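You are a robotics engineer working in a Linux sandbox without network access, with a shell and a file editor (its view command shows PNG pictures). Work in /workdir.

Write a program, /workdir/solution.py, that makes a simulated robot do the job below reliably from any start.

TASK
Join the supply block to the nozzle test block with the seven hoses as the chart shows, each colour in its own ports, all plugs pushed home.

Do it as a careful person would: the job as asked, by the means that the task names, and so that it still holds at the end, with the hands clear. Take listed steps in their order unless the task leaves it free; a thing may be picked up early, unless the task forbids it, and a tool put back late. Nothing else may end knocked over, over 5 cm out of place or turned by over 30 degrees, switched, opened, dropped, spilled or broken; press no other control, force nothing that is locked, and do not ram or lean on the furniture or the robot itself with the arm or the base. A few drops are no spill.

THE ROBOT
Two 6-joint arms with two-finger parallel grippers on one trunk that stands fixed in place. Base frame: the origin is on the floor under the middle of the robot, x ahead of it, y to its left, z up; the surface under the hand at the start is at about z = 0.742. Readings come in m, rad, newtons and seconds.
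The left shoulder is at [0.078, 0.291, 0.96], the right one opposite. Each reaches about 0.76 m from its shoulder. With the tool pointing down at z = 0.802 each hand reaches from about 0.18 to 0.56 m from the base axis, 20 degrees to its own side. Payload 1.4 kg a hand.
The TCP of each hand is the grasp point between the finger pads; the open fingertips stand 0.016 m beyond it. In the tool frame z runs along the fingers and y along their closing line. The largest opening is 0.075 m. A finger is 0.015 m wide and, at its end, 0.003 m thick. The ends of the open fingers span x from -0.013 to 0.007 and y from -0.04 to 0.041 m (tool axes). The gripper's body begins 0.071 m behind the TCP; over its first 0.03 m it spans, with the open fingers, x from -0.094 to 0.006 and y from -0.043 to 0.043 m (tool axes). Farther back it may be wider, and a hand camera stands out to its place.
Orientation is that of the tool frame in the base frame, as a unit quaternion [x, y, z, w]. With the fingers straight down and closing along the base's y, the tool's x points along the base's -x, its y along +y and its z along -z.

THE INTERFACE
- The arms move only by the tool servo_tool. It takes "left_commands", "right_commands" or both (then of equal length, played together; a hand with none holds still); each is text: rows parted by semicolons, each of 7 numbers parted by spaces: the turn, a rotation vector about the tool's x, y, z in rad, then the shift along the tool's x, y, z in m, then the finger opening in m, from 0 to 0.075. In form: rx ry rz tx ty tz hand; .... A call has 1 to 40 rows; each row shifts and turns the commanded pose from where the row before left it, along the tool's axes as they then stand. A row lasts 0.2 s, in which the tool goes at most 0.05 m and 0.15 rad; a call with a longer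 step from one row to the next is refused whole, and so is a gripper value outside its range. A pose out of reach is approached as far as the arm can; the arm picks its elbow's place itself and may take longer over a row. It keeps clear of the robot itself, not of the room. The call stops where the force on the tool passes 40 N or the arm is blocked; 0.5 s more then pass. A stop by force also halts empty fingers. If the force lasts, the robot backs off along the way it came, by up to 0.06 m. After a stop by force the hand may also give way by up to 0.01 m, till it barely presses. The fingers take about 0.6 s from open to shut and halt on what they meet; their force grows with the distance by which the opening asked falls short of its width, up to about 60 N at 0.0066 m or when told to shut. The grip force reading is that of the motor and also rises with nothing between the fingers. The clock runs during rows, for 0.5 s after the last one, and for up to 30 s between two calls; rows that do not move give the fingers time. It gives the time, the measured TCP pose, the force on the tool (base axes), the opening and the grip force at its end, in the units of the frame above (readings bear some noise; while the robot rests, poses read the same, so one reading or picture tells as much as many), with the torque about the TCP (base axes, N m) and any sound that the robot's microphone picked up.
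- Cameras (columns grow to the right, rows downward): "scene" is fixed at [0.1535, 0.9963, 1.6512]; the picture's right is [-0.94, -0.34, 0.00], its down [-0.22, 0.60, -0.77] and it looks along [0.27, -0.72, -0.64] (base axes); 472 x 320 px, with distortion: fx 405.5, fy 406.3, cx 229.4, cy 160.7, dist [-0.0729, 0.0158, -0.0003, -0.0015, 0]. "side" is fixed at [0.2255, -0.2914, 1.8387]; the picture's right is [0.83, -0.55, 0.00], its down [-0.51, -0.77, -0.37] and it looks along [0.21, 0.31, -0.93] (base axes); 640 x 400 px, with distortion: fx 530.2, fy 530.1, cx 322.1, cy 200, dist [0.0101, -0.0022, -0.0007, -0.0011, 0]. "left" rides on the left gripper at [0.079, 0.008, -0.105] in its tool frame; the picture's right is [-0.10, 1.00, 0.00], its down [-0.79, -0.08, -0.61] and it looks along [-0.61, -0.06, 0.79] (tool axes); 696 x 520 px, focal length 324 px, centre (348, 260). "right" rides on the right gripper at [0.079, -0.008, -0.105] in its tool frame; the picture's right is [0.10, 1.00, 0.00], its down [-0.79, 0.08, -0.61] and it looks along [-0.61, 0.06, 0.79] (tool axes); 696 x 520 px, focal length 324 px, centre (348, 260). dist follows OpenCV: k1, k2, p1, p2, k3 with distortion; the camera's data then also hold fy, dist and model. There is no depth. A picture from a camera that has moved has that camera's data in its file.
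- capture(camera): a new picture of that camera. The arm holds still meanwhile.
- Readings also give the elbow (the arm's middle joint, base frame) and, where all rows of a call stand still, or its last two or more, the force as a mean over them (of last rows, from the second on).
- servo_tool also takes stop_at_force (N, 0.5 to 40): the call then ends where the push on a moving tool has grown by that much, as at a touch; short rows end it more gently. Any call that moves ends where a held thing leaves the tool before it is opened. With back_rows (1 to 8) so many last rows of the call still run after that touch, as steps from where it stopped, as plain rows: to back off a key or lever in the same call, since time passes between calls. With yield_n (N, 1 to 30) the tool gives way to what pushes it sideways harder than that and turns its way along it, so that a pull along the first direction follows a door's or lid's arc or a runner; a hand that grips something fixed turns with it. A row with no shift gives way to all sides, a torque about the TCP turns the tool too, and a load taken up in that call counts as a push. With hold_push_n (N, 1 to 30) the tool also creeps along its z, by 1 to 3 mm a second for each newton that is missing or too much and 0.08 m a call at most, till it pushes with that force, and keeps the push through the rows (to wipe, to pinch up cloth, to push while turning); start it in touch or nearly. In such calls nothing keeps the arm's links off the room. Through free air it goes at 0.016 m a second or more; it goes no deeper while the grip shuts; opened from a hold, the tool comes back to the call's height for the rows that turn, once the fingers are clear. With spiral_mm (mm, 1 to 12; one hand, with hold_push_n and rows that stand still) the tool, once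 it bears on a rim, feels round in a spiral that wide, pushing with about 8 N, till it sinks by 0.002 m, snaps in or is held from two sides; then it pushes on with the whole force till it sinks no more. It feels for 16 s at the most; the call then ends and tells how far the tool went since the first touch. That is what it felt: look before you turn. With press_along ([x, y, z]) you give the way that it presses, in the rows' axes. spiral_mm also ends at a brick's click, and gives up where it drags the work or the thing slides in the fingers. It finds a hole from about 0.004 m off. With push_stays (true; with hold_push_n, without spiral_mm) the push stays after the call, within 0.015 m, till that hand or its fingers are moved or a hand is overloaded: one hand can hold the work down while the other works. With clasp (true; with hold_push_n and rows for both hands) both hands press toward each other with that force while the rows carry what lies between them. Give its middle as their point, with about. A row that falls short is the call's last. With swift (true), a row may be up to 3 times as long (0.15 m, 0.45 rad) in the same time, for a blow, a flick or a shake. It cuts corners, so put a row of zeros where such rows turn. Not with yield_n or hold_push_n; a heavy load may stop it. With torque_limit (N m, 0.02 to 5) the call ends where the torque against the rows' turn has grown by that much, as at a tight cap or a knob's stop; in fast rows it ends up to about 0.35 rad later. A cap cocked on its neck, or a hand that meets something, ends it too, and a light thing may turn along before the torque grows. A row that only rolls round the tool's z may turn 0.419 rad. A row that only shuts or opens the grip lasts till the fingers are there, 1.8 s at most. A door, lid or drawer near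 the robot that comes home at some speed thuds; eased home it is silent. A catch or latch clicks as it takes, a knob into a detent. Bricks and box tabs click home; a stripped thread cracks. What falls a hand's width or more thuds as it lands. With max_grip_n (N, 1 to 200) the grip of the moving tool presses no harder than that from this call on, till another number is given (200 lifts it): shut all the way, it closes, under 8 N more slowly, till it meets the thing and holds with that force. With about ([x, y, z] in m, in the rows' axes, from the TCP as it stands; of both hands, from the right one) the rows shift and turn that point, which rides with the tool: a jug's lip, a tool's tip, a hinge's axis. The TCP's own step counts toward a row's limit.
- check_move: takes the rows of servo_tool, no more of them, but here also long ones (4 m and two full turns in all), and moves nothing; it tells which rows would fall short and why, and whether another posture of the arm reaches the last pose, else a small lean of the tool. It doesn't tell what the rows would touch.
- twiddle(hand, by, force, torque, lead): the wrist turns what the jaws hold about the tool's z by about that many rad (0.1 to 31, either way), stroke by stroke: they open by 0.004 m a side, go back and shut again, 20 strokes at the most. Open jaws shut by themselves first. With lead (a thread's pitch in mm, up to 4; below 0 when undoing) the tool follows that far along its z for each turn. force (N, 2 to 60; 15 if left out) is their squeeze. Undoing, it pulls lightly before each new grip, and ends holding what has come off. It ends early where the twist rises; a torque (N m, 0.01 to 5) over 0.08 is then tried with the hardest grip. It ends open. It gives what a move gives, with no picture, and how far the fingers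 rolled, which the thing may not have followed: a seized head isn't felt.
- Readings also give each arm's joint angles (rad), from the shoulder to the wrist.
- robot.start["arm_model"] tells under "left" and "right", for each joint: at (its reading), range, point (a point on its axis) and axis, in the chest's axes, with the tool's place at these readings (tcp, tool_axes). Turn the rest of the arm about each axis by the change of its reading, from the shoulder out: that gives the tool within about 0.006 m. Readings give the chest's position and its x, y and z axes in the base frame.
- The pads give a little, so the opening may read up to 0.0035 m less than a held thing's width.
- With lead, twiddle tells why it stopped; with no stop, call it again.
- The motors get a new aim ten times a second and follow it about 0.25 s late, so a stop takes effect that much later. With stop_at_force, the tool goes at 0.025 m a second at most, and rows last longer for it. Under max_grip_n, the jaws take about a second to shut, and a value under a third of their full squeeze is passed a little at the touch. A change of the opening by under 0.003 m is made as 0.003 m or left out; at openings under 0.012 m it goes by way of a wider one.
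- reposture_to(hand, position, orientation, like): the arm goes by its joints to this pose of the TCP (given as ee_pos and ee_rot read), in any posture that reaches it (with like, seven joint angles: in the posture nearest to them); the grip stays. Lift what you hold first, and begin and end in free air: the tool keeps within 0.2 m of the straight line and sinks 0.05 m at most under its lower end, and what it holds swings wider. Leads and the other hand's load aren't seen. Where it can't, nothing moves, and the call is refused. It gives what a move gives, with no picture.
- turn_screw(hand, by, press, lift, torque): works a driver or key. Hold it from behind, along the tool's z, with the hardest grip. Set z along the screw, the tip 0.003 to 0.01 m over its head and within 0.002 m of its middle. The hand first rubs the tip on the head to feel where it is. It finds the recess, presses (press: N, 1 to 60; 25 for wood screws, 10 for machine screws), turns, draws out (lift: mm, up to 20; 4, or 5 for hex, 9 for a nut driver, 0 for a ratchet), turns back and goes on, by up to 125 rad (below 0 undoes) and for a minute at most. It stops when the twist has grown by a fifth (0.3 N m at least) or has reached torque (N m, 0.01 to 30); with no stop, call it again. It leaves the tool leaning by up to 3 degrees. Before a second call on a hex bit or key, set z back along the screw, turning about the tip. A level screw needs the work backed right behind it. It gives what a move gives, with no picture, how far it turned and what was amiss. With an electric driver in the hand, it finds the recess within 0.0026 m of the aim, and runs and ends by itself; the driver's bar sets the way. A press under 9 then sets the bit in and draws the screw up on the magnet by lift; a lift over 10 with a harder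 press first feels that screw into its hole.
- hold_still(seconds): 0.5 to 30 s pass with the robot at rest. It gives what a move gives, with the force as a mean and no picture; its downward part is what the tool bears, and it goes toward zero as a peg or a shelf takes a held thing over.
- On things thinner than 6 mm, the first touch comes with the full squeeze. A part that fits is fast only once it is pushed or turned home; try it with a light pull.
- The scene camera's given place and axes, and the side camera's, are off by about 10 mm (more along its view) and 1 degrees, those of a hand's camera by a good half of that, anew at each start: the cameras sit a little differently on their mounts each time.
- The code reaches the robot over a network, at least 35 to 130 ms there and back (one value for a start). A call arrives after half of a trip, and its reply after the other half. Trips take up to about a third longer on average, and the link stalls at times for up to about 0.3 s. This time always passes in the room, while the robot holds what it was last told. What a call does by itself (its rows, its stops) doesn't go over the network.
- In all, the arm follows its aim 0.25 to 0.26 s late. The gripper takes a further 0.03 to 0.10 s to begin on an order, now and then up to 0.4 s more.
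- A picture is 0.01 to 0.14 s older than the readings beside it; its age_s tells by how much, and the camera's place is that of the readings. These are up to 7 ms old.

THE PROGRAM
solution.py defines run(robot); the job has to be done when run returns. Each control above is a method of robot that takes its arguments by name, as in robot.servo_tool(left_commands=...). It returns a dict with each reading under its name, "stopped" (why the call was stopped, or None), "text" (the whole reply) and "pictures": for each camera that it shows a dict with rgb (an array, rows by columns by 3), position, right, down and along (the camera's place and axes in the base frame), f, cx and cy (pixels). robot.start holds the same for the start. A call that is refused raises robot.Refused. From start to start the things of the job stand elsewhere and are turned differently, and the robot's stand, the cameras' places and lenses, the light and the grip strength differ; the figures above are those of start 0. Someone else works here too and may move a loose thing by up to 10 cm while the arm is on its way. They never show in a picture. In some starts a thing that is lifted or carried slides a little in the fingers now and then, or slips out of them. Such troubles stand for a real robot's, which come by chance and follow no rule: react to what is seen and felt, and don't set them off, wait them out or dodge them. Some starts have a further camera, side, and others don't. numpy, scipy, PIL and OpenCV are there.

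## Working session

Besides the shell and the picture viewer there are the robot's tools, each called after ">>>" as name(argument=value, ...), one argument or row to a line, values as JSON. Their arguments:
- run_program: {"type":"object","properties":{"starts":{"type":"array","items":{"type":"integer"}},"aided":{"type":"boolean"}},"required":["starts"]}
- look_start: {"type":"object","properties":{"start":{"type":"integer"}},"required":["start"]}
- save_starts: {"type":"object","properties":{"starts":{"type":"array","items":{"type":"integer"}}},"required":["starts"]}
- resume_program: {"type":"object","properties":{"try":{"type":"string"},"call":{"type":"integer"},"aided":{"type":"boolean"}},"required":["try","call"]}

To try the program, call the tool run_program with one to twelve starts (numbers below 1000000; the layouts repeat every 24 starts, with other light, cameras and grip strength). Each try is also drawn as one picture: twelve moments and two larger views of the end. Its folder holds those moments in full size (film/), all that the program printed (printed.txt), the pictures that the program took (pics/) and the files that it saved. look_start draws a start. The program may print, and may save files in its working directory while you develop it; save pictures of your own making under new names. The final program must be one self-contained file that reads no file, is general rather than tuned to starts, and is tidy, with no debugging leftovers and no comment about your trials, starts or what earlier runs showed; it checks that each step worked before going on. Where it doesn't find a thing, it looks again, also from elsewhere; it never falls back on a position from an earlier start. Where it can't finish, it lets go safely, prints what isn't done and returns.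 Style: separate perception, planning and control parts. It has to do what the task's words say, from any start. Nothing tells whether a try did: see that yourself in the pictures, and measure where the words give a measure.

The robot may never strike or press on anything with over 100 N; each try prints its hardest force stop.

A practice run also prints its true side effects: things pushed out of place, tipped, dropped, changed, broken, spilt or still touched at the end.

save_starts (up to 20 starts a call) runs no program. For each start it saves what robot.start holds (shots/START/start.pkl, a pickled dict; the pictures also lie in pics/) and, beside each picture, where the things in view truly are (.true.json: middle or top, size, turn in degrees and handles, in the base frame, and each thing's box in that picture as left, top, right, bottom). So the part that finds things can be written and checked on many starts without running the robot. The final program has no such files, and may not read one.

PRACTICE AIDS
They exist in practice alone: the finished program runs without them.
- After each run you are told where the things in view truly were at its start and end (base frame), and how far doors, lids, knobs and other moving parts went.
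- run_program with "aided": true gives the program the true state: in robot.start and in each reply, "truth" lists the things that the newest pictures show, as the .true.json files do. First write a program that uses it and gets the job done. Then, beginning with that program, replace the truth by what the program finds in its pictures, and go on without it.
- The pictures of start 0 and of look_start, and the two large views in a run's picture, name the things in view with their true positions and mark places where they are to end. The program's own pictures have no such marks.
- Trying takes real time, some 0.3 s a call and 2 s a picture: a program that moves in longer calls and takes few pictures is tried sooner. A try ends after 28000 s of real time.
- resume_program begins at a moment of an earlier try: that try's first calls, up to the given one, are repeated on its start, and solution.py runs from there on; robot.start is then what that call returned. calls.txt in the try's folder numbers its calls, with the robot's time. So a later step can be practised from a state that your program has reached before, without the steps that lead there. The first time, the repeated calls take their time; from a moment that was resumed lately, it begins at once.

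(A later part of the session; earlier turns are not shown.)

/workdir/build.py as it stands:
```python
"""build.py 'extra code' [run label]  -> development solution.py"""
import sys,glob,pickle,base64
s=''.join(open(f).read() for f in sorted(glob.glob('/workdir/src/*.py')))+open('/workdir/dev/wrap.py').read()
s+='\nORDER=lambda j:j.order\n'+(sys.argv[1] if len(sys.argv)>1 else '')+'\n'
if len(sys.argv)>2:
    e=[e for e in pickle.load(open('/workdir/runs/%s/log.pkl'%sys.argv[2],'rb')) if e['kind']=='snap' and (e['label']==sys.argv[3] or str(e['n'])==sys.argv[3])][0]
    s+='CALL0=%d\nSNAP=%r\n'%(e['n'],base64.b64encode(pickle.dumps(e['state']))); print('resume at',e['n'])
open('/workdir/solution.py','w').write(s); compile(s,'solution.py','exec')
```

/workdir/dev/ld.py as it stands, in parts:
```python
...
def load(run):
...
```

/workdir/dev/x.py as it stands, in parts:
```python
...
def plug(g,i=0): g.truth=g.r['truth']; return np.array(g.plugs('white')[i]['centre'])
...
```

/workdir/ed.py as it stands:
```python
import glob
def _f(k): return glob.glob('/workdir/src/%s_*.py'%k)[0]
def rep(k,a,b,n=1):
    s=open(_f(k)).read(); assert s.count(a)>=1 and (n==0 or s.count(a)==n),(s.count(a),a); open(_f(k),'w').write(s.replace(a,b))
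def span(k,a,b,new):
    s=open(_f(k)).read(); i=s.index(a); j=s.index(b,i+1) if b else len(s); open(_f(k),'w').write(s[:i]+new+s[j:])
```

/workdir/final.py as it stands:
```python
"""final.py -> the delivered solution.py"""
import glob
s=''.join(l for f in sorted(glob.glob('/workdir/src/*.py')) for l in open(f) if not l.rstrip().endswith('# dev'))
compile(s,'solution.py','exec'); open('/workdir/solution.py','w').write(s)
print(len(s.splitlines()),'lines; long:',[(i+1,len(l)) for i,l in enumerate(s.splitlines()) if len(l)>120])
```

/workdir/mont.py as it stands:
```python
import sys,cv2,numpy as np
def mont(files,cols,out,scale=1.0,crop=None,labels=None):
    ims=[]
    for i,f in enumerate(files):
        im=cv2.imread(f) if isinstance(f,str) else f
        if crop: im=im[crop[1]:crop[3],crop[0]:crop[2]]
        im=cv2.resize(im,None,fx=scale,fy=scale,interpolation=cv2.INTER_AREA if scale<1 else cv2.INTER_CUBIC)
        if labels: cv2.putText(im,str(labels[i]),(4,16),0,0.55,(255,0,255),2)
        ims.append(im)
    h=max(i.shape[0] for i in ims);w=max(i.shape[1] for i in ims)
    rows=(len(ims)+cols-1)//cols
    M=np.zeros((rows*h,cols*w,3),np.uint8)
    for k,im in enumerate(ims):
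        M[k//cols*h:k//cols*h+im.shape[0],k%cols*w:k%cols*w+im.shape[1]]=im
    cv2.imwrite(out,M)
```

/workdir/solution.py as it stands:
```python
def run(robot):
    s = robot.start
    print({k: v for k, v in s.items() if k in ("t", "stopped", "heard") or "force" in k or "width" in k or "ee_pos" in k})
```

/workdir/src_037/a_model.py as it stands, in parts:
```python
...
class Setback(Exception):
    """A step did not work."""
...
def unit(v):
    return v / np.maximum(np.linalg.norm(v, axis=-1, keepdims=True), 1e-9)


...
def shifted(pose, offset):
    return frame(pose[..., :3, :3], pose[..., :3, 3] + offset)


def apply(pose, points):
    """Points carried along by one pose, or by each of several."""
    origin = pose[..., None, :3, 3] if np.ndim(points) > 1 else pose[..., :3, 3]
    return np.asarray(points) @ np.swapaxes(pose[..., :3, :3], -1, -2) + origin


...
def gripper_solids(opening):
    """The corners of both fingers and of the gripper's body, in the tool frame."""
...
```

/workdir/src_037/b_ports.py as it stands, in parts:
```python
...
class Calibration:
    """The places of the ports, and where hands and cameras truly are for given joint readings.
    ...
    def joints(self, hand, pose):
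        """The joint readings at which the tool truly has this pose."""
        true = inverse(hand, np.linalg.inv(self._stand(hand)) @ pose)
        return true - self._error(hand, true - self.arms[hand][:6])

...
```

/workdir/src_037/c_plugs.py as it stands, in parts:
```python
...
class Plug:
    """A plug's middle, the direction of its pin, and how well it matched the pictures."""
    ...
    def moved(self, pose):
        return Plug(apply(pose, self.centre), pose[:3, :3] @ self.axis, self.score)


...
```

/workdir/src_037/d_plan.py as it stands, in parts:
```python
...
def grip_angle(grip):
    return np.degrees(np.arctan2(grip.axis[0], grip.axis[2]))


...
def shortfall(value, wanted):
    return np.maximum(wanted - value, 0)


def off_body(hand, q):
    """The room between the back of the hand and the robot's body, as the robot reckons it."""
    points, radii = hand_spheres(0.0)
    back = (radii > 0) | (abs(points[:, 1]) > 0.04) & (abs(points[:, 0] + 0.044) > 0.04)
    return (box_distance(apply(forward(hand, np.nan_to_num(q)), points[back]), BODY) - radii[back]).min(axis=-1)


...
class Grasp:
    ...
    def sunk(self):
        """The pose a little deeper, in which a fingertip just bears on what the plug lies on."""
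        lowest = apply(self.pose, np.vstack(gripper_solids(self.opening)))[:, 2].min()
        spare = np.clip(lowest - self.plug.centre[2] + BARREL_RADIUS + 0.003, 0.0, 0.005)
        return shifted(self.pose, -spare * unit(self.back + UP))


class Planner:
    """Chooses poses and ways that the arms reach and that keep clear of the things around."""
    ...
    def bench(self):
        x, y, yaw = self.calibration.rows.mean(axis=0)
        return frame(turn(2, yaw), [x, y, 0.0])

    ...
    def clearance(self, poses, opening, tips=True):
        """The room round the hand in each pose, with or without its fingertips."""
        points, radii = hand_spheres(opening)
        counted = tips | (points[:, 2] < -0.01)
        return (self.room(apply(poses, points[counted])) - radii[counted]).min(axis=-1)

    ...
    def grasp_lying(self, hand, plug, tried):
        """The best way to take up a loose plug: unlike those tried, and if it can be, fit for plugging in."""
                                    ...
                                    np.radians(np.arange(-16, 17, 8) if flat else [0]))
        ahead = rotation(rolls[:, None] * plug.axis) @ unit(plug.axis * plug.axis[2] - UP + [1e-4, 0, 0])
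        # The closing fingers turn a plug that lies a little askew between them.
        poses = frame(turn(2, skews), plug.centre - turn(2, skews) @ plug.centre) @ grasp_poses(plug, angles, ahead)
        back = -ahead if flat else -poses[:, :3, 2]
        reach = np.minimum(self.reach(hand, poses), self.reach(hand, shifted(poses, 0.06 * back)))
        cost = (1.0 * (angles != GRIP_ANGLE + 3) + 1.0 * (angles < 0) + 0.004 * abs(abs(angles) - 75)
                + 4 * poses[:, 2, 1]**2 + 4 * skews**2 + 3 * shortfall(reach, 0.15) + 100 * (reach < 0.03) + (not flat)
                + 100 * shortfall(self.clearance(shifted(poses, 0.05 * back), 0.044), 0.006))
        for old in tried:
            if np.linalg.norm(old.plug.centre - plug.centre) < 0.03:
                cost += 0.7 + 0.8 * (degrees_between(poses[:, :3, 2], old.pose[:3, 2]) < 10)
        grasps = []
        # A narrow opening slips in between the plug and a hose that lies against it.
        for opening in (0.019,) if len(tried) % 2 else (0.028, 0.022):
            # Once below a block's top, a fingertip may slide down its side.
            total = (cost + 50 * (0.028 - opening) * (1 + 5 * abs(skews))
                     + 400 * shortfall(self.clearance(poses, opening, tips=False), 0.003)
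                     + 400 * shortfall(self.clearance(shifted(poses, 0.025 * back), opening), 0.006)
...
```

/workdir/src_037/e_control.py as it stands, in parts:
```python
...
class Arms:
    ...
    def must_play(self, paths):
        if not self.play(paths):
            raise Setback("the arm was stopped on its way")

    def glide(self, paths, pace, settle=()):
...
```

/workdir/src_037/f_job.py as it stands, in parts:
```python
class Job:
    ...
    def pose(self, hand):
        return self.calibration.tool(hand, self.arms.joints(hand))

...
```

>>> resume_program(
  try="037_start1202",
  call=107,
)

```text
start 1202: the program ran to its end; ended at 180 s after 0 calls; force stops 0; side effects: hs blue b is still touched; picture: runs/039_start1202/film.png
truly, at the start (base frame, m): white hose middle [0.428, 0.101, 0.747]; white hose plug middle [0.281, 0.121, 0.747], turned -102.0 degrees; white hose plug middle [0.576, 0.101, 0.747], turned -86.0 degrees; yellow hose middle [0.347, 0.101, 0.751]; yellow hose plug middle [0.199, 0.103, 0.747], turned 89.0 degrees; yellow hose plug middle [0.496, 0.115, 0.748], turned 112.0 degrees; orange hose middle [0.349, 0.058, 0.744]; orange hose plug middle [0.202, 0.074, 0.747], turned 84.0 degrees; orange hose plug middle [0.496, 0.041, 0.747], turned 84.0 degrees; black hose middle [0.361, -0.007, 0.744]; black hose plug middle [0.213, -0.018, 0.747], turned 95.0 degrees; black hose plug middle [0.508, 0.005, 0.747], turned 94.0 degrees; blue hose middle [0.349, -0.175, 0.744]; blue hose plug middle [0.202, -0.195, 0.747], turned 101.0 degrees; blue hose plug middle [0.497, -0.163, 0.747], turned 95.0 degrees; red hose middle [0.375, -0.341, 0.744]
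truly, at the end (base frame, m): white hose middle [0.428, 0.101, 0.747]; white hose plug middle [0.281, 0.121, 0.747], turned -102.0 degrees; white hose plug middle [0.576, 0.101, 0.747], turned -86.0 degrees; yellow hose middle [0.347, 0.101, 0.751]; yellow hose plug middle [0.199, 0.103, 0.747], turned 89.0 degrees; yellow hose plug middle [0.496, 0.115, 0.748], turned 112.0 degrees; orange hose middle [0.349, 0.058, 0.744]; orange hose plug middle [0.202, 0.074, 0.747], turned 84.0 degrees; orange hose plug middle [0.496, 0.041, 0.747], turned 84.0 degrees; black hose middle [0.361, -0.007, 0.744]; black hose plug middle [0.213, -0.018, 0.747], turned 95.0 degrees; black hose plug middle [0.508, 0.005, 0.747], turned 94.0 degrees; blue hose middle [0.339, -0.195, 0.975]; blue hose plug middle [0.331, -0.203, 0.828], turned 121.0 degrees; blue hose plug middle [0.407, -0.171, 1.087], turned 114.0 degrees; red hose middle [0.375, -0.341, 0.744]
{'stopped': None, 't': 180.1, 'left_ee_pos': [0.3177, 0.3836, 1.0019], 'left_wrist_force': [-0.3, 0.0, 0.6], 'left_grip_width': 0.0751, 'left_grasp_force': 0.1, 'right_ee_pos': [0.4079, -0.1749, 1.0941], 'right_wrist_force': [5.1, 0.7, 2.5], 'right_grip_width': 0.0124, 'right_grasp_force': 54.4}
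```

>>> resume_program(
  try="037_start1210",
  call=68,
)

```text
start 1210: the program ran to its end; ended at 102 s after 0 calls; force stops 0; side effects: none; picture: runs/040_start1210/film.png
truly, at the start (base frame, m): white hose middle [0.403, 0.277, 0.744]; white hose plug middle [0.255, 0.273, 0.747], turned 92.0 degrees; white hose plug middle [0.551, 0.281, 0.747], turned 92.0 degrees; yellow hose middle [0.424, 0.237, 0.744]; yellow hose plug middle [0.275, 0.232, 0.747], turned 92.0 degrees; yellow hose plug middle [0.572, 0.241, 0.747], turned 92.0 degrees; orange hose middle [0.416, 0.19, 0.744]; orange hose plug middle [0.268, 0.196, 0.747], turned 88.0 degrees; orange hose plug middle [0.564, 0.184, 0.747], turned 88.0 degrees; black hose middle [0.429, 0.146, 0.744]; black hose plug middle [0.28, 0.14, 0.747], turned 92.0 degrees; black hose plug middle [0.577, 0.153, 0.747], turned 92.0 degrees; blue hose middle [0.385, -0.176, 0.744]; blue hose plug middle [0.237, -0.174, 0.747], turned 89.0 degrees; blue hose plug middle [0.533, -0.178, 0.747], turned 89.0 degrees; red hose middle [0.412, -0.209, 0.744]
truly, at the end (base frame, m): white hose middle [0.403, 0.277, 0.744]; white hose plug middle [0.255, 0.273, 0.747], turned 92.0 degrees; white hose plug middle [0.551, 0.281, 0.747], turned 92.0 degrees; yellow hose middle [0.422, 0.235, 0.744]; yellow hose plug middle [0.273, 0.227, 0.747], turned 94.0 degrees; yellow hose plug middle [0.57, 0.241, 0.747], turned 93.0 degrees; orange hose middle [0.416, 0.19, 0.744]; orange hose plug middle [0.268, 0.196, 0.747], turned 88.0 degrees; orange hose plug middle [0.564, 0.184, 0.747], turned 88.0 degrees; black hose middle [0.429, 0.146, 0.744]; black hose plug middle [0.28,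 0.14, 0.747], turned 92.0 degrees; black hose plug middle [0.577, 0.153, 0.747], turned 92.0 degrees; blue hose middle [0.385, -0.176, 0.744]; blue hose plug middle [0.237, -0.174, 0.747], turned 89.0 degrees; blue hose plug middle [0.533, -0.178, 0.747], turned 89.0 degrees; red hose middle [0.412, -0.209, 0.744]
{'stopped': None, 't': 101.7, 'left_ee_pos': [0.279, 0.2321, 0.7994], 'left_wrist_force': [0.0, 0.4, 0.0], 'left_mean force': [-0.39, -0.14, 0.08], 'left_grip_width': 0.0299, 'left_grasp_force': 0.0, 'right_ee_pos': [0.323, -0.3762, 0.9996], 'right_wrist_force': [-0.4, 0.1, 0.2], 'right_mean force': [0.53, -0.31, 0.39], 'right_grip_width': 0.075, 'right_grasp_force': 0.0}
```

```bash
cd /workdir && export OMP_NUM_THREADS=1 && python3 final.py && cmp solution.py runs/037_start1200/solution.py && echo restored; cat > dev/g4.py <<'E'
from ld import *
note=lambda*a:0
C=pickle.load(open('/workdir/dev/cal025.pkl','rb'))
for s,c in ((27,'black'),(28,'blue'),(32,'blue'),(26,'blue'),(41,'black'),(43,'black')):
    cal=Calibration.__new__(Calibration); cal.__dict__.update(C[s]); pl=Planner(cal,{})
    T=json.load(open('/workdir/shots/%d/pics/000_left.true.json'%(s%24))); T=T if isinstance(T,list) else T['things']
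    ends=np.array([t for t in T if t['name']==c+' hose'][0]['corners'][:2])
    for t in [t for t in T if t['name']==c+' hose plug']:
        p=np.array(t['centre']); e=ends[np.linalg.norm(ends-p,axis=1).argmin()]
        for h in HANDS:
            g=pl.grasp_lying(h,Plug(p,unit((p-e)*[1,1,0])),[])
            if g.cost>30: continue
            sp=[1000*(apply(g.pose,np.vstack(gripper_solids(o)))[:,2].min()-p[2]+BARREL_RADIUS+.003) for o in (g.opening,2*BARREL_RADIUS)]
            print(s%24,c,p.round(3),'bench',apply(np.linalg.inv(pl.bench),p)[:2].round(3),h,'cost %.1f angle %.0f roll %.0f open %.3f spare %.1f -> %.1f'%(g.cost,grip_angle(g.plug.moved(np.linalg.inv(g.pose))),np.degrees(np.arcsin(g.pose[2,1])),g.opening,*sp))
E
cd dev && timeout 300 python3 g4.py | head -40; cat nc.py | head -30; grep -n "def gripper_solids" -A14 ../src/*.py | cut -c1-170
```

```text
1730 lines; long: []
restored
3 black [0.326 0.133 0.747] bench [-0.139  0.143] left cost 1.2 angle 60 roll -12 open 0.028 spare 2.5 -> 3.9
3 black [0.326 0.133 0.747] bench [-0.139  0.143] right cost 1.6 angle 106 roll -6 open 0.028 spare 1.6 -> 2.3
4 blue [ 0.388 -0.141  0.747] bench [-0.065 -0.139] left cost 9.4 angle 105 roll -6 open 0.022 spare 1.9 -> 2.3
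4 blue [ 0.388 -0.141  0.747] bench [-0.065 -0.139] right cost 2.2 angle 92 roll 18 open 0.022 spare 0.4 -> 1.6
8 blue [ 0.319 -0.088  0.747] bench [-0.131 -0.13 ] left cost 2.8 angle 103 roll 6 open 0.028 spare 1.6 -> 2.3
8 blue [ 0.319 -0.088  0.747] bench [-0.131 -0.13 ] right cost 2.5 angle 102 roll 12 open 0.028 spare 0.0 -> 1.5
8 blue [ 0.615 -0.094  0.747] bench [ 0.165 -0.133] right cost 15.4 angle -68 roll 24 open 0.028 spare -2.9 -> -0.0
2 blue [ 0.202 -0.195  0.747] bench [-0.159 -0.039] left cost 3.7 angle 71 roll -12 open 0.022 spare 2.5 -> 3.3
2 blue [ 0.202 -0.195  0.747] bench [-0.159 -0.039] right cost 3.4 angle 82 roll -12 open 0.022 spare 2.0 -> 2.8
2 blue [ 0.497 -0.163  0.747] bench [ 0.136 -0.007] left cost 1.8 angle 78 roll 18 open 0.028 spare -0.1 -> 2.0
2 blue [ 0.497 -0.163  0.747] bench [ 0.136 -0.007] right cost 2.0 angle -75 roll -0 open 0.028 spare 3.3 -> 3.3
17 black [0.244 0.023 0.747] bench [-0.166  0.128] left cost 3.4 angle -68 roll -24 open 0.028 spare -2.9 -> -0.0
17 black [0.244 0.023 0.747] bench [-0.166  0.128] right cost 2.5 angle -73 roll 12 open 0.028 spare 0.0 -> 1.5
17 black [0.54  0.034 0.747] bench [0.13  0.139] left cost 3.0 angle -75 roll -18 open 0.022 spare -0.6 -> 0.7
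17 black [0.54  0.034 0.747] bench [0.13  0.139] right cost 22.6 angle -70 roll 18 open 0.028 spare -1.5 -> 0.7
19 black [0.26  0.128 0.747] bench [-0.154  0.135] left cost 2.7 angle 75 roll -24 open 0.028 spare -1.1 -> 1.7
19 black [0.26  0.128 0.747] bench [-0.154  0.135] right cost 2.1 angle -75 roll 0 open 0.028 spare 3.3 -> 3.3
19 black [0.557 0.128 0.747] bench [0.143 0.137] left cost 2.7 angle -70 roll -18 open 0.028 spare -1.5 -> 0.7
19 black [0.557 0.128 0.747] bench [0.143 0.137] right cost 13.3 angle 52 roll -18 open 0.022 spare 1.8 -> 3.1
"""nc.py pat : pictures of failed grasps in runs of the final build"""
from ld import *
import re
ims=[];lab=[]
for d in sorted(glob.glob('/workdir/runs/'+sys.argv[1])):
    C=[l.split() for l in open(d+'/calls.txt') if l[0].isdigit()]; s=''.join(c[3][0] for c in C)
    fs=sorted(glob.glob(d+'/pics/*.png'),key=lambda f:int(os.path.basename(f).split('_')[0]))[-s.count('c'):]
    for m in re.finditer('(?=(scsssc|scssc)ssss+h)',s):
        i=m.start()+len(m[1])-1
        if m[1]=='scssc' and float(C[i+1][1])-float(C[i][1])>2.4: continue
        print(d[-4:],C[i][0],m[1])
        for k in (m.start()+1,i):
            ims.append(cv2.imread(fs[s[:k].count('c')])[::-1,::-1][150:480,130:570].copy()); lab.append('%s %s'%(d.split('start')[-1],C[k][0]))
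mont(ims,4,'/workdir/v/n.png',0.75,labels=lab)
../src/a_model.py:137:def gripper_solids(opening):
../src/a_model.py-138-    """The corners of both fingers and of the gripper's body, in the tool frame."""
../src/a_model.py-139-    finger = np.array([[7.5, 0, 16], [3, 0, 16], [-13, 0, 2], [-90, 0, -66], [7.5, 0, -68],
../src/a_model.py-140-                       [7.5, 2.6, 16], [3, 2.6, 16], [4, 31, -68], [-90, 10, -68]]) / 1000
../src/a_model.py-141-    finger[:, 1] += opening / 2
../src/a_model.py-142-    body = np.array(list(product([-0.094, 0.007], [-0.045, 0.045], [-0.065, -0.11])))
../src/a_model.py-143-    return [finger, finger * [1, -1, 1], body]
../src/a_model.py-144-
../src/a_model.py-145-
../src/a_model.py-146-def shoulder(hand):
../src/a_model.py-147-    return np.array([0.06, 0.3 * SIDE[hand], 0.96])
../src/a_model.py-148-
../src/a_model.py-149-
../src/a_model.py-150-def forward(hand, q):
../src/a_model.py-151-    """The tool's pose for joint angles q (..., 6)."""
```

```bash
cd /workdir && cat dev/wrap.py | cut -c1-200 | head -90; grep -n '# dev$' src/f_job.py | cut -c1-210 | head -30
```

```text
# ---------------- development wrapper
import pickle as _pickle, contextlib as _ctx, time as _time, traceback as _tb, base64 as _b64, copy as _copy
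np.set_printoptions(precision=4, suppress=True, linewidth=170)
LOG=[]; EV=[]
def note(*a): print('[%d t%.0f]'%(PROXY.n,PROXY.t),*a,flush=True)
def keep(p,job):
    p.n=sum(e['kind']=='capture' for e in LOG)-1
    LOG[-1].update(q=p.joints,hand=p.hand,opening=job.arms.width(p.hand),camera=p.camera,qo=job.arms.joints(OTHER[p.hand]),oo=job.arms.width(OTHER[p.hand]),seated=dict(job.seated))
def truth(colour,plug):
    tr=[t for t in (PROXY.truth or []) if t['name']==colour+' hose plug']
    if not tr: return ''
    t=min(tr,key=lambda t:np.linalg.norm(t['centre']-plug.centre))
    return 'T%s tilt %s d%s'%((np.array(t['centre'])*1000).round().astype(int),t.get('tilt',0),((plug.centre-t['centre'])*1000).round(1))
def _plain(x):
    if isinstance(x,(Plug,Belief)): return {k:_plain(v) for k,v in x.__dict__.items()}
    return x
def seen(kind,colour,plug,pictures,*a,**kw):
    note(kind,colour,'%.2f'%plug.score,*a,truth(colour,plug))
    EV.append(dict(kind=kind,colour=colour,plug=_plain(plug),pics=[p.n for p in pictures],cams=[p.camera for p in pictures],n=PROXY.n,truth=PROXY.truth,**{k:_plain(v) for k,v in kw.items()}))
def snapshot(job,label):
    note('=====',label)
    st=dict(label=label,cal=dict(job.calibration.__dict__),aim=job.arms.aim,opening=job.arms.opening,grips={h:_plain(g) for h,g in job.grips.items()},rest={k:v for k,v in job.__dict__.items() if k not
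    LOG.append(dict(kind='snap',n=PROXY.n,label=label,state=_copy.deepcopy(st)))
def restore(job):
    if not globals().get('SNAP'): return False
    st=_pickle.loads(_b64.b64decode(SNAP))
    job.calibration=Calibration.__new__(Calibration); job.calibration.__dict__.update(st['cal'])
    job.arms.aim=st['aim']; job.arms.opening=st['opening']; job.grips={h:Plug(**g) for h,g in st['grips'].items()}; job.__dict__.update(st['rest'])
    job.planner=Planner(job.calibration,job.seated); job.tried={c:[Grasp(h,Plug(**p),(r or [np.eye(4)])[0],None,0,0) for h,p,*r in v] for c,v in st['tried'].items()}
    if st.get('label')=='setback': job.recover()
    return True
class _Proxy:
    def __init__(s,robot): s.Refused=robot.Refused; s._r=robot; s.start=robot.start; s.n=globals().get('CALL0',0); s.t=robot.start['t']; s.t0=s.t; s.truth=robot.start.get('truth')
    def __getattr__(s,name):
        def call(**kw):
            if s.t-s.t0>globals().get('TMAX',1e9): raise SystemError('time limit')
            r=getattr(s._r,name)(**kw); s.n+=1; s.t=r.get('t',s.t); s.truth=r.get('truth',s.truth)
            e={k:v for k,v in r.items() if k not in('pictures','text')}
            LOG.append(dict(kind=name,n=s.n,kw=kw,r=e))
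            x={k:v for k,v in e.items() if not k.startswith(('left','right','chest','stop')) and k not in('t','truth')}
            if name!='capture' and (x or r['stopped']): note('   !!',r['stopped'] or '',x)
            return r
        return call
_run=run
_survey,_choose=Job.survey,Job.choose_order
Job.survey=lambda j: restore(j) or _survey(j)
def _ch(j):
    if not globals().get('SNAP'): _choose(j)
    j.order=ORDER(j)
Job.choose_order=_ch
def run(robot):
    global PROXY
    PROXY=_Proxy(robot); LOG.append(dict(kind='start',n=0,r={k:v for k,v in robot.start.items() if k not in('pictures','text')}))
    t0=_time.time()
    with open('out.txt','w') as f, _ctx.redirect_stdout(f):
        try: _run(PROXY)
        except Exception: _tb.print_exc(file=f,limit=-3)
        finally:
            print('END t%.0f real %.0f cpu %.0f calls %d'%(PROXY.t,_time.time()-t0,_time.process_time(),PROXY.n)); _pickle.dump(LOG,open('log.pkl','wb')); _pickle.dump(EV,open('ev.pkl','wb'))
28:        keep(picture, self)  # dev
80:            keep(picture, self)  # dev
106:            note(hand, [(len(m), *m.mean(0).round(1).tolist()) for m in calibration.misfits(hand)])  # dev
109:        note("bench", self.planner.bench[:2, 3])  # dev
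142:            for plug in plugs: seen("lying" if hand else "fallen", colour, plug, pictures, plug.centre.round(3))  # dev
153:            if best: note("best cost %.2f" % best.cost, best.hand)  # dev
169:        if plugs: seen("close", colour, plugs[0], [picture])  # dev
177:        note("pick", hand, "angle %.0f open %.3f cost %.2f" % (grip_angle(grip), grasp.opening, grasp.cost), (grip.centre * 1000).round(1), "roll %.2f" % grasp.pose[2, 1])  # dev
190:        g = plug.moved(np.linalg.inv(pose)); seen("held", colour, plug, [picture], "w %.4f angle %.0f" % (self.arms.width(hand), grip_angle(grip)), (g.centre * 1000).round(1), belief=belief)  # dev
224:            seen("hanging", colour, plug, pictures, "off", ((plug.centre - expected.centre) * 1000).round(1), plug.axis.round(2), [int(p.shows(plug.centre)) for p in pictures], belief=belief)  # dev
250:            seen("near", colour, plug, [picture], "angle %.0f short %.1f" % (angle, short * 1000), ((grip.centre - GRIP_POINT) * 1000).round(1), plug.axis.round(2))  # dev
258:                note("roots", self.arms.width(hand))  # dev
297:        seen("port", colour, plug, pictures, "marks", [getattr(p, "marks", 0) for p in pictures], "tip", ((plug.tip - port) * 1000).round(1), "lean", np.degrees(plug.axis[:2]).round(1), "grip %.1f" % grip_a
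315:        note("plug in", hand, "heading", heading)  # dev
331:            note("nudge", (nudge * 1000).round(1), "aim %.1f" % grip_angle(aimed), leans[0], shifts[0])  # dev
344:                note("stroke", self.arms.reply[hand + "_wrist_force"], truth(colour, plug))  # dev
387:        note("unplugged", self.held_plug(hand).centre - plug.centre, self.arms.width(hand))  # dev
414:        snapshot(self, "held " + colour)  # dev
445:            note("put down")  # dev
454:                note("SETBACK", setback)  # dev
455:                if self.planner: snapshot(self, "setback")  # dev
490:                if any(c == colour for _, c in self.undone()): snapshot(self, "hose " + colour)  # dev
492:            snapshot(self, "inspect")  # dev
```

```bash
cd /workdir && export OMP_NUM_THREADS=1 && python3 - <<'E'
from ed import *
rep('d','''        """The pose a little deeper, in which a fingertip just bears on what the plug lies on."""
        lowest = apply(self.pose, np.vstack(gripper_solids(self.opening)))[:, 2].min()
        spare = np.clip(lowest - self.plug.centre[2] + BARREL_RADIUS + 0.003, 0.0, 0.005)
''','''        """The pose a little deeper, in which a closing fingertip keeps touch with what the plug lies on."""
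        lowest = apply(self.pose, np.vstack(gripper_solids(2 * BARREL_RADIUS)))[:, 2].min()
        spare = np.clip(lowest - self.plug.centre[2] + BARREL_RADIUS + 0.0035, 0.0, 0.005)
''')
rep('d','''                + 100 * shortfall(self.clearance(shifted(poses, 0.05 * back), 0.044), 0.006))
''','''                + 100 * shortfall(self.clearance(shifted(poses, 0.05 * back), 0.044), 0.006)
                + 250 * shortfall(off_body(hand, self.calibration.joints(hand, poses)), 0.026))
''')
rep('e','''            raise Setback("the arm was stopped on its way")
''','''            raise Setback(self.reply["stopped"] or "the arm fell short of its way")
''')
E
cd dev && timeout 300 python3 g4.py | cut -c1-140 | head -30; python3 - <<'E'
from ld import *
C=pickle.load(open('/workdir/dev/cal025.pkl','rb'))
o={}
for s,c in ((27,'black'),(28,'blue'),(32,'blue'),(26,'blue'),(41,'black'),(43,'black')):
    cal=Calibration.__new__(Calibration); cal.__dict__.update(C[s]); o[tuple(Planner(cal,{}).bench[:2,3].round(3).tolist())]=c
open('/workdir/dev/pickonly.txt','w').write('''TMAX=400
_B=%r
ORDER=lambda j:[_B[min(_B,key=lambda b:np.linalg.norm(j.planner.bench[:2,3]-b))]]
def _end(*a): raise SystemError("picked")
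Job.take_hanging=_end
'''%o); print(o)
E
cd .. && python3 build.py "$(cat dev/pickonly.txt)"
```

```text
3 black [0.326 0.133 0.747] bench [-0.139  0.143] left cost 1.2 angle 60 roll -12 open 0.028 spare 2.5 -> 3.9
3 black [0.326 0.133 0.747] bench [-0.139  0.143] right cost 1.7 angle 106 roll -6 open 0.028 spare 1.6 -> 2.3
4 blue [ 0.388 -0.141  0.747] bench [-0.065 -0.139] left cost 9.4 angle 105 roll -6 open 0.022 spare 1.9 -> 2.3
4 blue [ 0.388 -0.141  0.747] bench [-0.065 -0.139] right cost 2.2 angle 92 roll 18 open 0.022 spare 0.4 -> 1.6
8 blue [ 0.319 -0.088  0.747] bench [-0.131 -0.13 ] left cost 2.8 angle 103 roll 6 open 0.028 spare 1.6 -> 2.3
8 blue [ 0.319 -0.088  0.747] bench [-0.131 -0.13 ] right cost 2.5 angle 102 roll 12 open 0.028 spare 0.0 -> 1.5
8 blue [ 0.615 -0.094  0.747] bench [ 0.165 -0.133] right cost 15.4 angle -68 roll 24 open 0.028 spare -2.9 -> -0.0
2 blue [ 0.202 -0.195  0.747] bench [-0.159 -0.039] left cost 5.4 angle 71 roll -12 open 0.022 spare 2.5 -> 3.3
2 blue [ 0.202 -0.195  0.747] bench [-0.159 -0.039] right cost 4.2 angle 71 roll -12 open 0.022 spare 2.5 -> 3.3
2 blue [ 0.497 -0.163  0.747] bench [ 0.136 -0.007] left cost 1.8 angle 78 roll 18 open 0.028 spare -0.1 -> 2.0
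2 blue [ 0.497 -0.163  0.747] bench [ 0.136 -0.007] right cost 2.0 angle -75 roll -0 open 0.028 spare 3.3 -> 3.3
17 black [0.244 0.023 0.747] bench [-0.166  0.128] left cost 4.2 angle 73 roll -24 open 0.028 spare -1.6 -> 1.3
17 black [0.244 0.023 0.747] bench [-0.166  0.128] right cost 3.7 angle 77 roll -12 open 0.028 spare 1.4 -> 2.8
17 black [0.54  0.034 0.747] bench [0.13  0.139] left cost 3.0 angle -75 roll -18 open 0.022 spare -0.6 -> 0.7
17 black [0.54  0.034 0.747] bench [0.13  0.139] right cost 22.6 angle -70 roll 18 open 0.028 spare -1.5 -> 0.7
19 black [0.26  0.128 0.747] bench [-0.154  0.135] left cost 2.7 angle 75 roll -24 open 0.028 spare -1.1 -> 1.7
19 black [0.26  0.128 0.747] bench [-0.154  0.135] right cost 2.3 angle -75 roll 0 open 0.028 spare 3.3 -> 3.3
19 black [0.557 0.128 0.747] bench [0.143 0.137] left cost 2.7 angle -70 roll -18 open 0.028 spare -1.5 -> 0.7
19 black [0.557 0.128 0.747] bench [0.143 0.137] right cost 13.3 angle 52 roll -18 open 0.022 spare 1.8 -> 3.1
{(0.464, -0.011): 'black', (0.452, -0.002): 'blue', (0.452, 0.041): 'blue', (0.361, -0.156): 'blue', (0.41, -0.105): 'black', (0.413, -0.008): 'black'}
```

```bash
cd /workdir && diff -r src_037 src | cut -c1-150; tail -7 solution.py | cut -c1-160; ls runs | tail -4
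```

```text
diff -r src_037/d_plan.py src/d_plan.py
116,118c116,118
<         """The pose a little deeper, in which a fingertip just bears on what the plug lies on."""
<         lowest = apply(self.pose, np.vstack(gripper_solids(self.opening)))[:, 2].min()
<         spare = np.clip(lowest - self.plug.centre[2] + BARREL_RADIUS + 0.003, 0.0, 0.005)
---
>         """The pose a little deeper, in which a closing fingertip keeps touch with what the plug lies on."""
>         lowest = apply(self.pose, np.vstack(gripper_solids(2 * BARREL_RADIUS)))[:, 2].min()
>         spare = np.clip(lowest - self.plug.centre[2] + BARREL_RADIUS + 0.0035, 0.0, 0.005)
196c196,197
<                 + 100 * shortfall(self.clearance(shifted(poses, 0.05 * back), 0.044), 0.006))
---
>                 + 100 * shortfall(self.clearance(shifted(poses, 0.05 * back), 0.044), 0.006)
>                 + 250 * shortfall(off_body(hand, self.calibration.joints(hand, poses)), 0.026))
diff -r src_037/e_control.py src/e_control.py
83c83
<             raise Setback("the arm was stopped on its way")
---
>             raise Setback(self.reply["stopped"] or "the arm fell short of its way")

ORDER=lambda j:j.order
TMAX=400
_B={(0.464, -0.011): 'black', (0.452, -0.002): 'blue', (0.452, 0.041): 'blue', (0.361, -0.156): 'blue', (0.41, -0.105): 'black', (0.413, -0.008): 'black'}
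ORDER=lambda j:[_B[min(_B,key=lambda b:np.linalg.norm(j.planner.bench[:2,3]-b))]]
def _end(*a): raise SystemError("picked")
Job.take_hanging=_end
037_start1211
038_start1202
039_start1202
040_start1210
```

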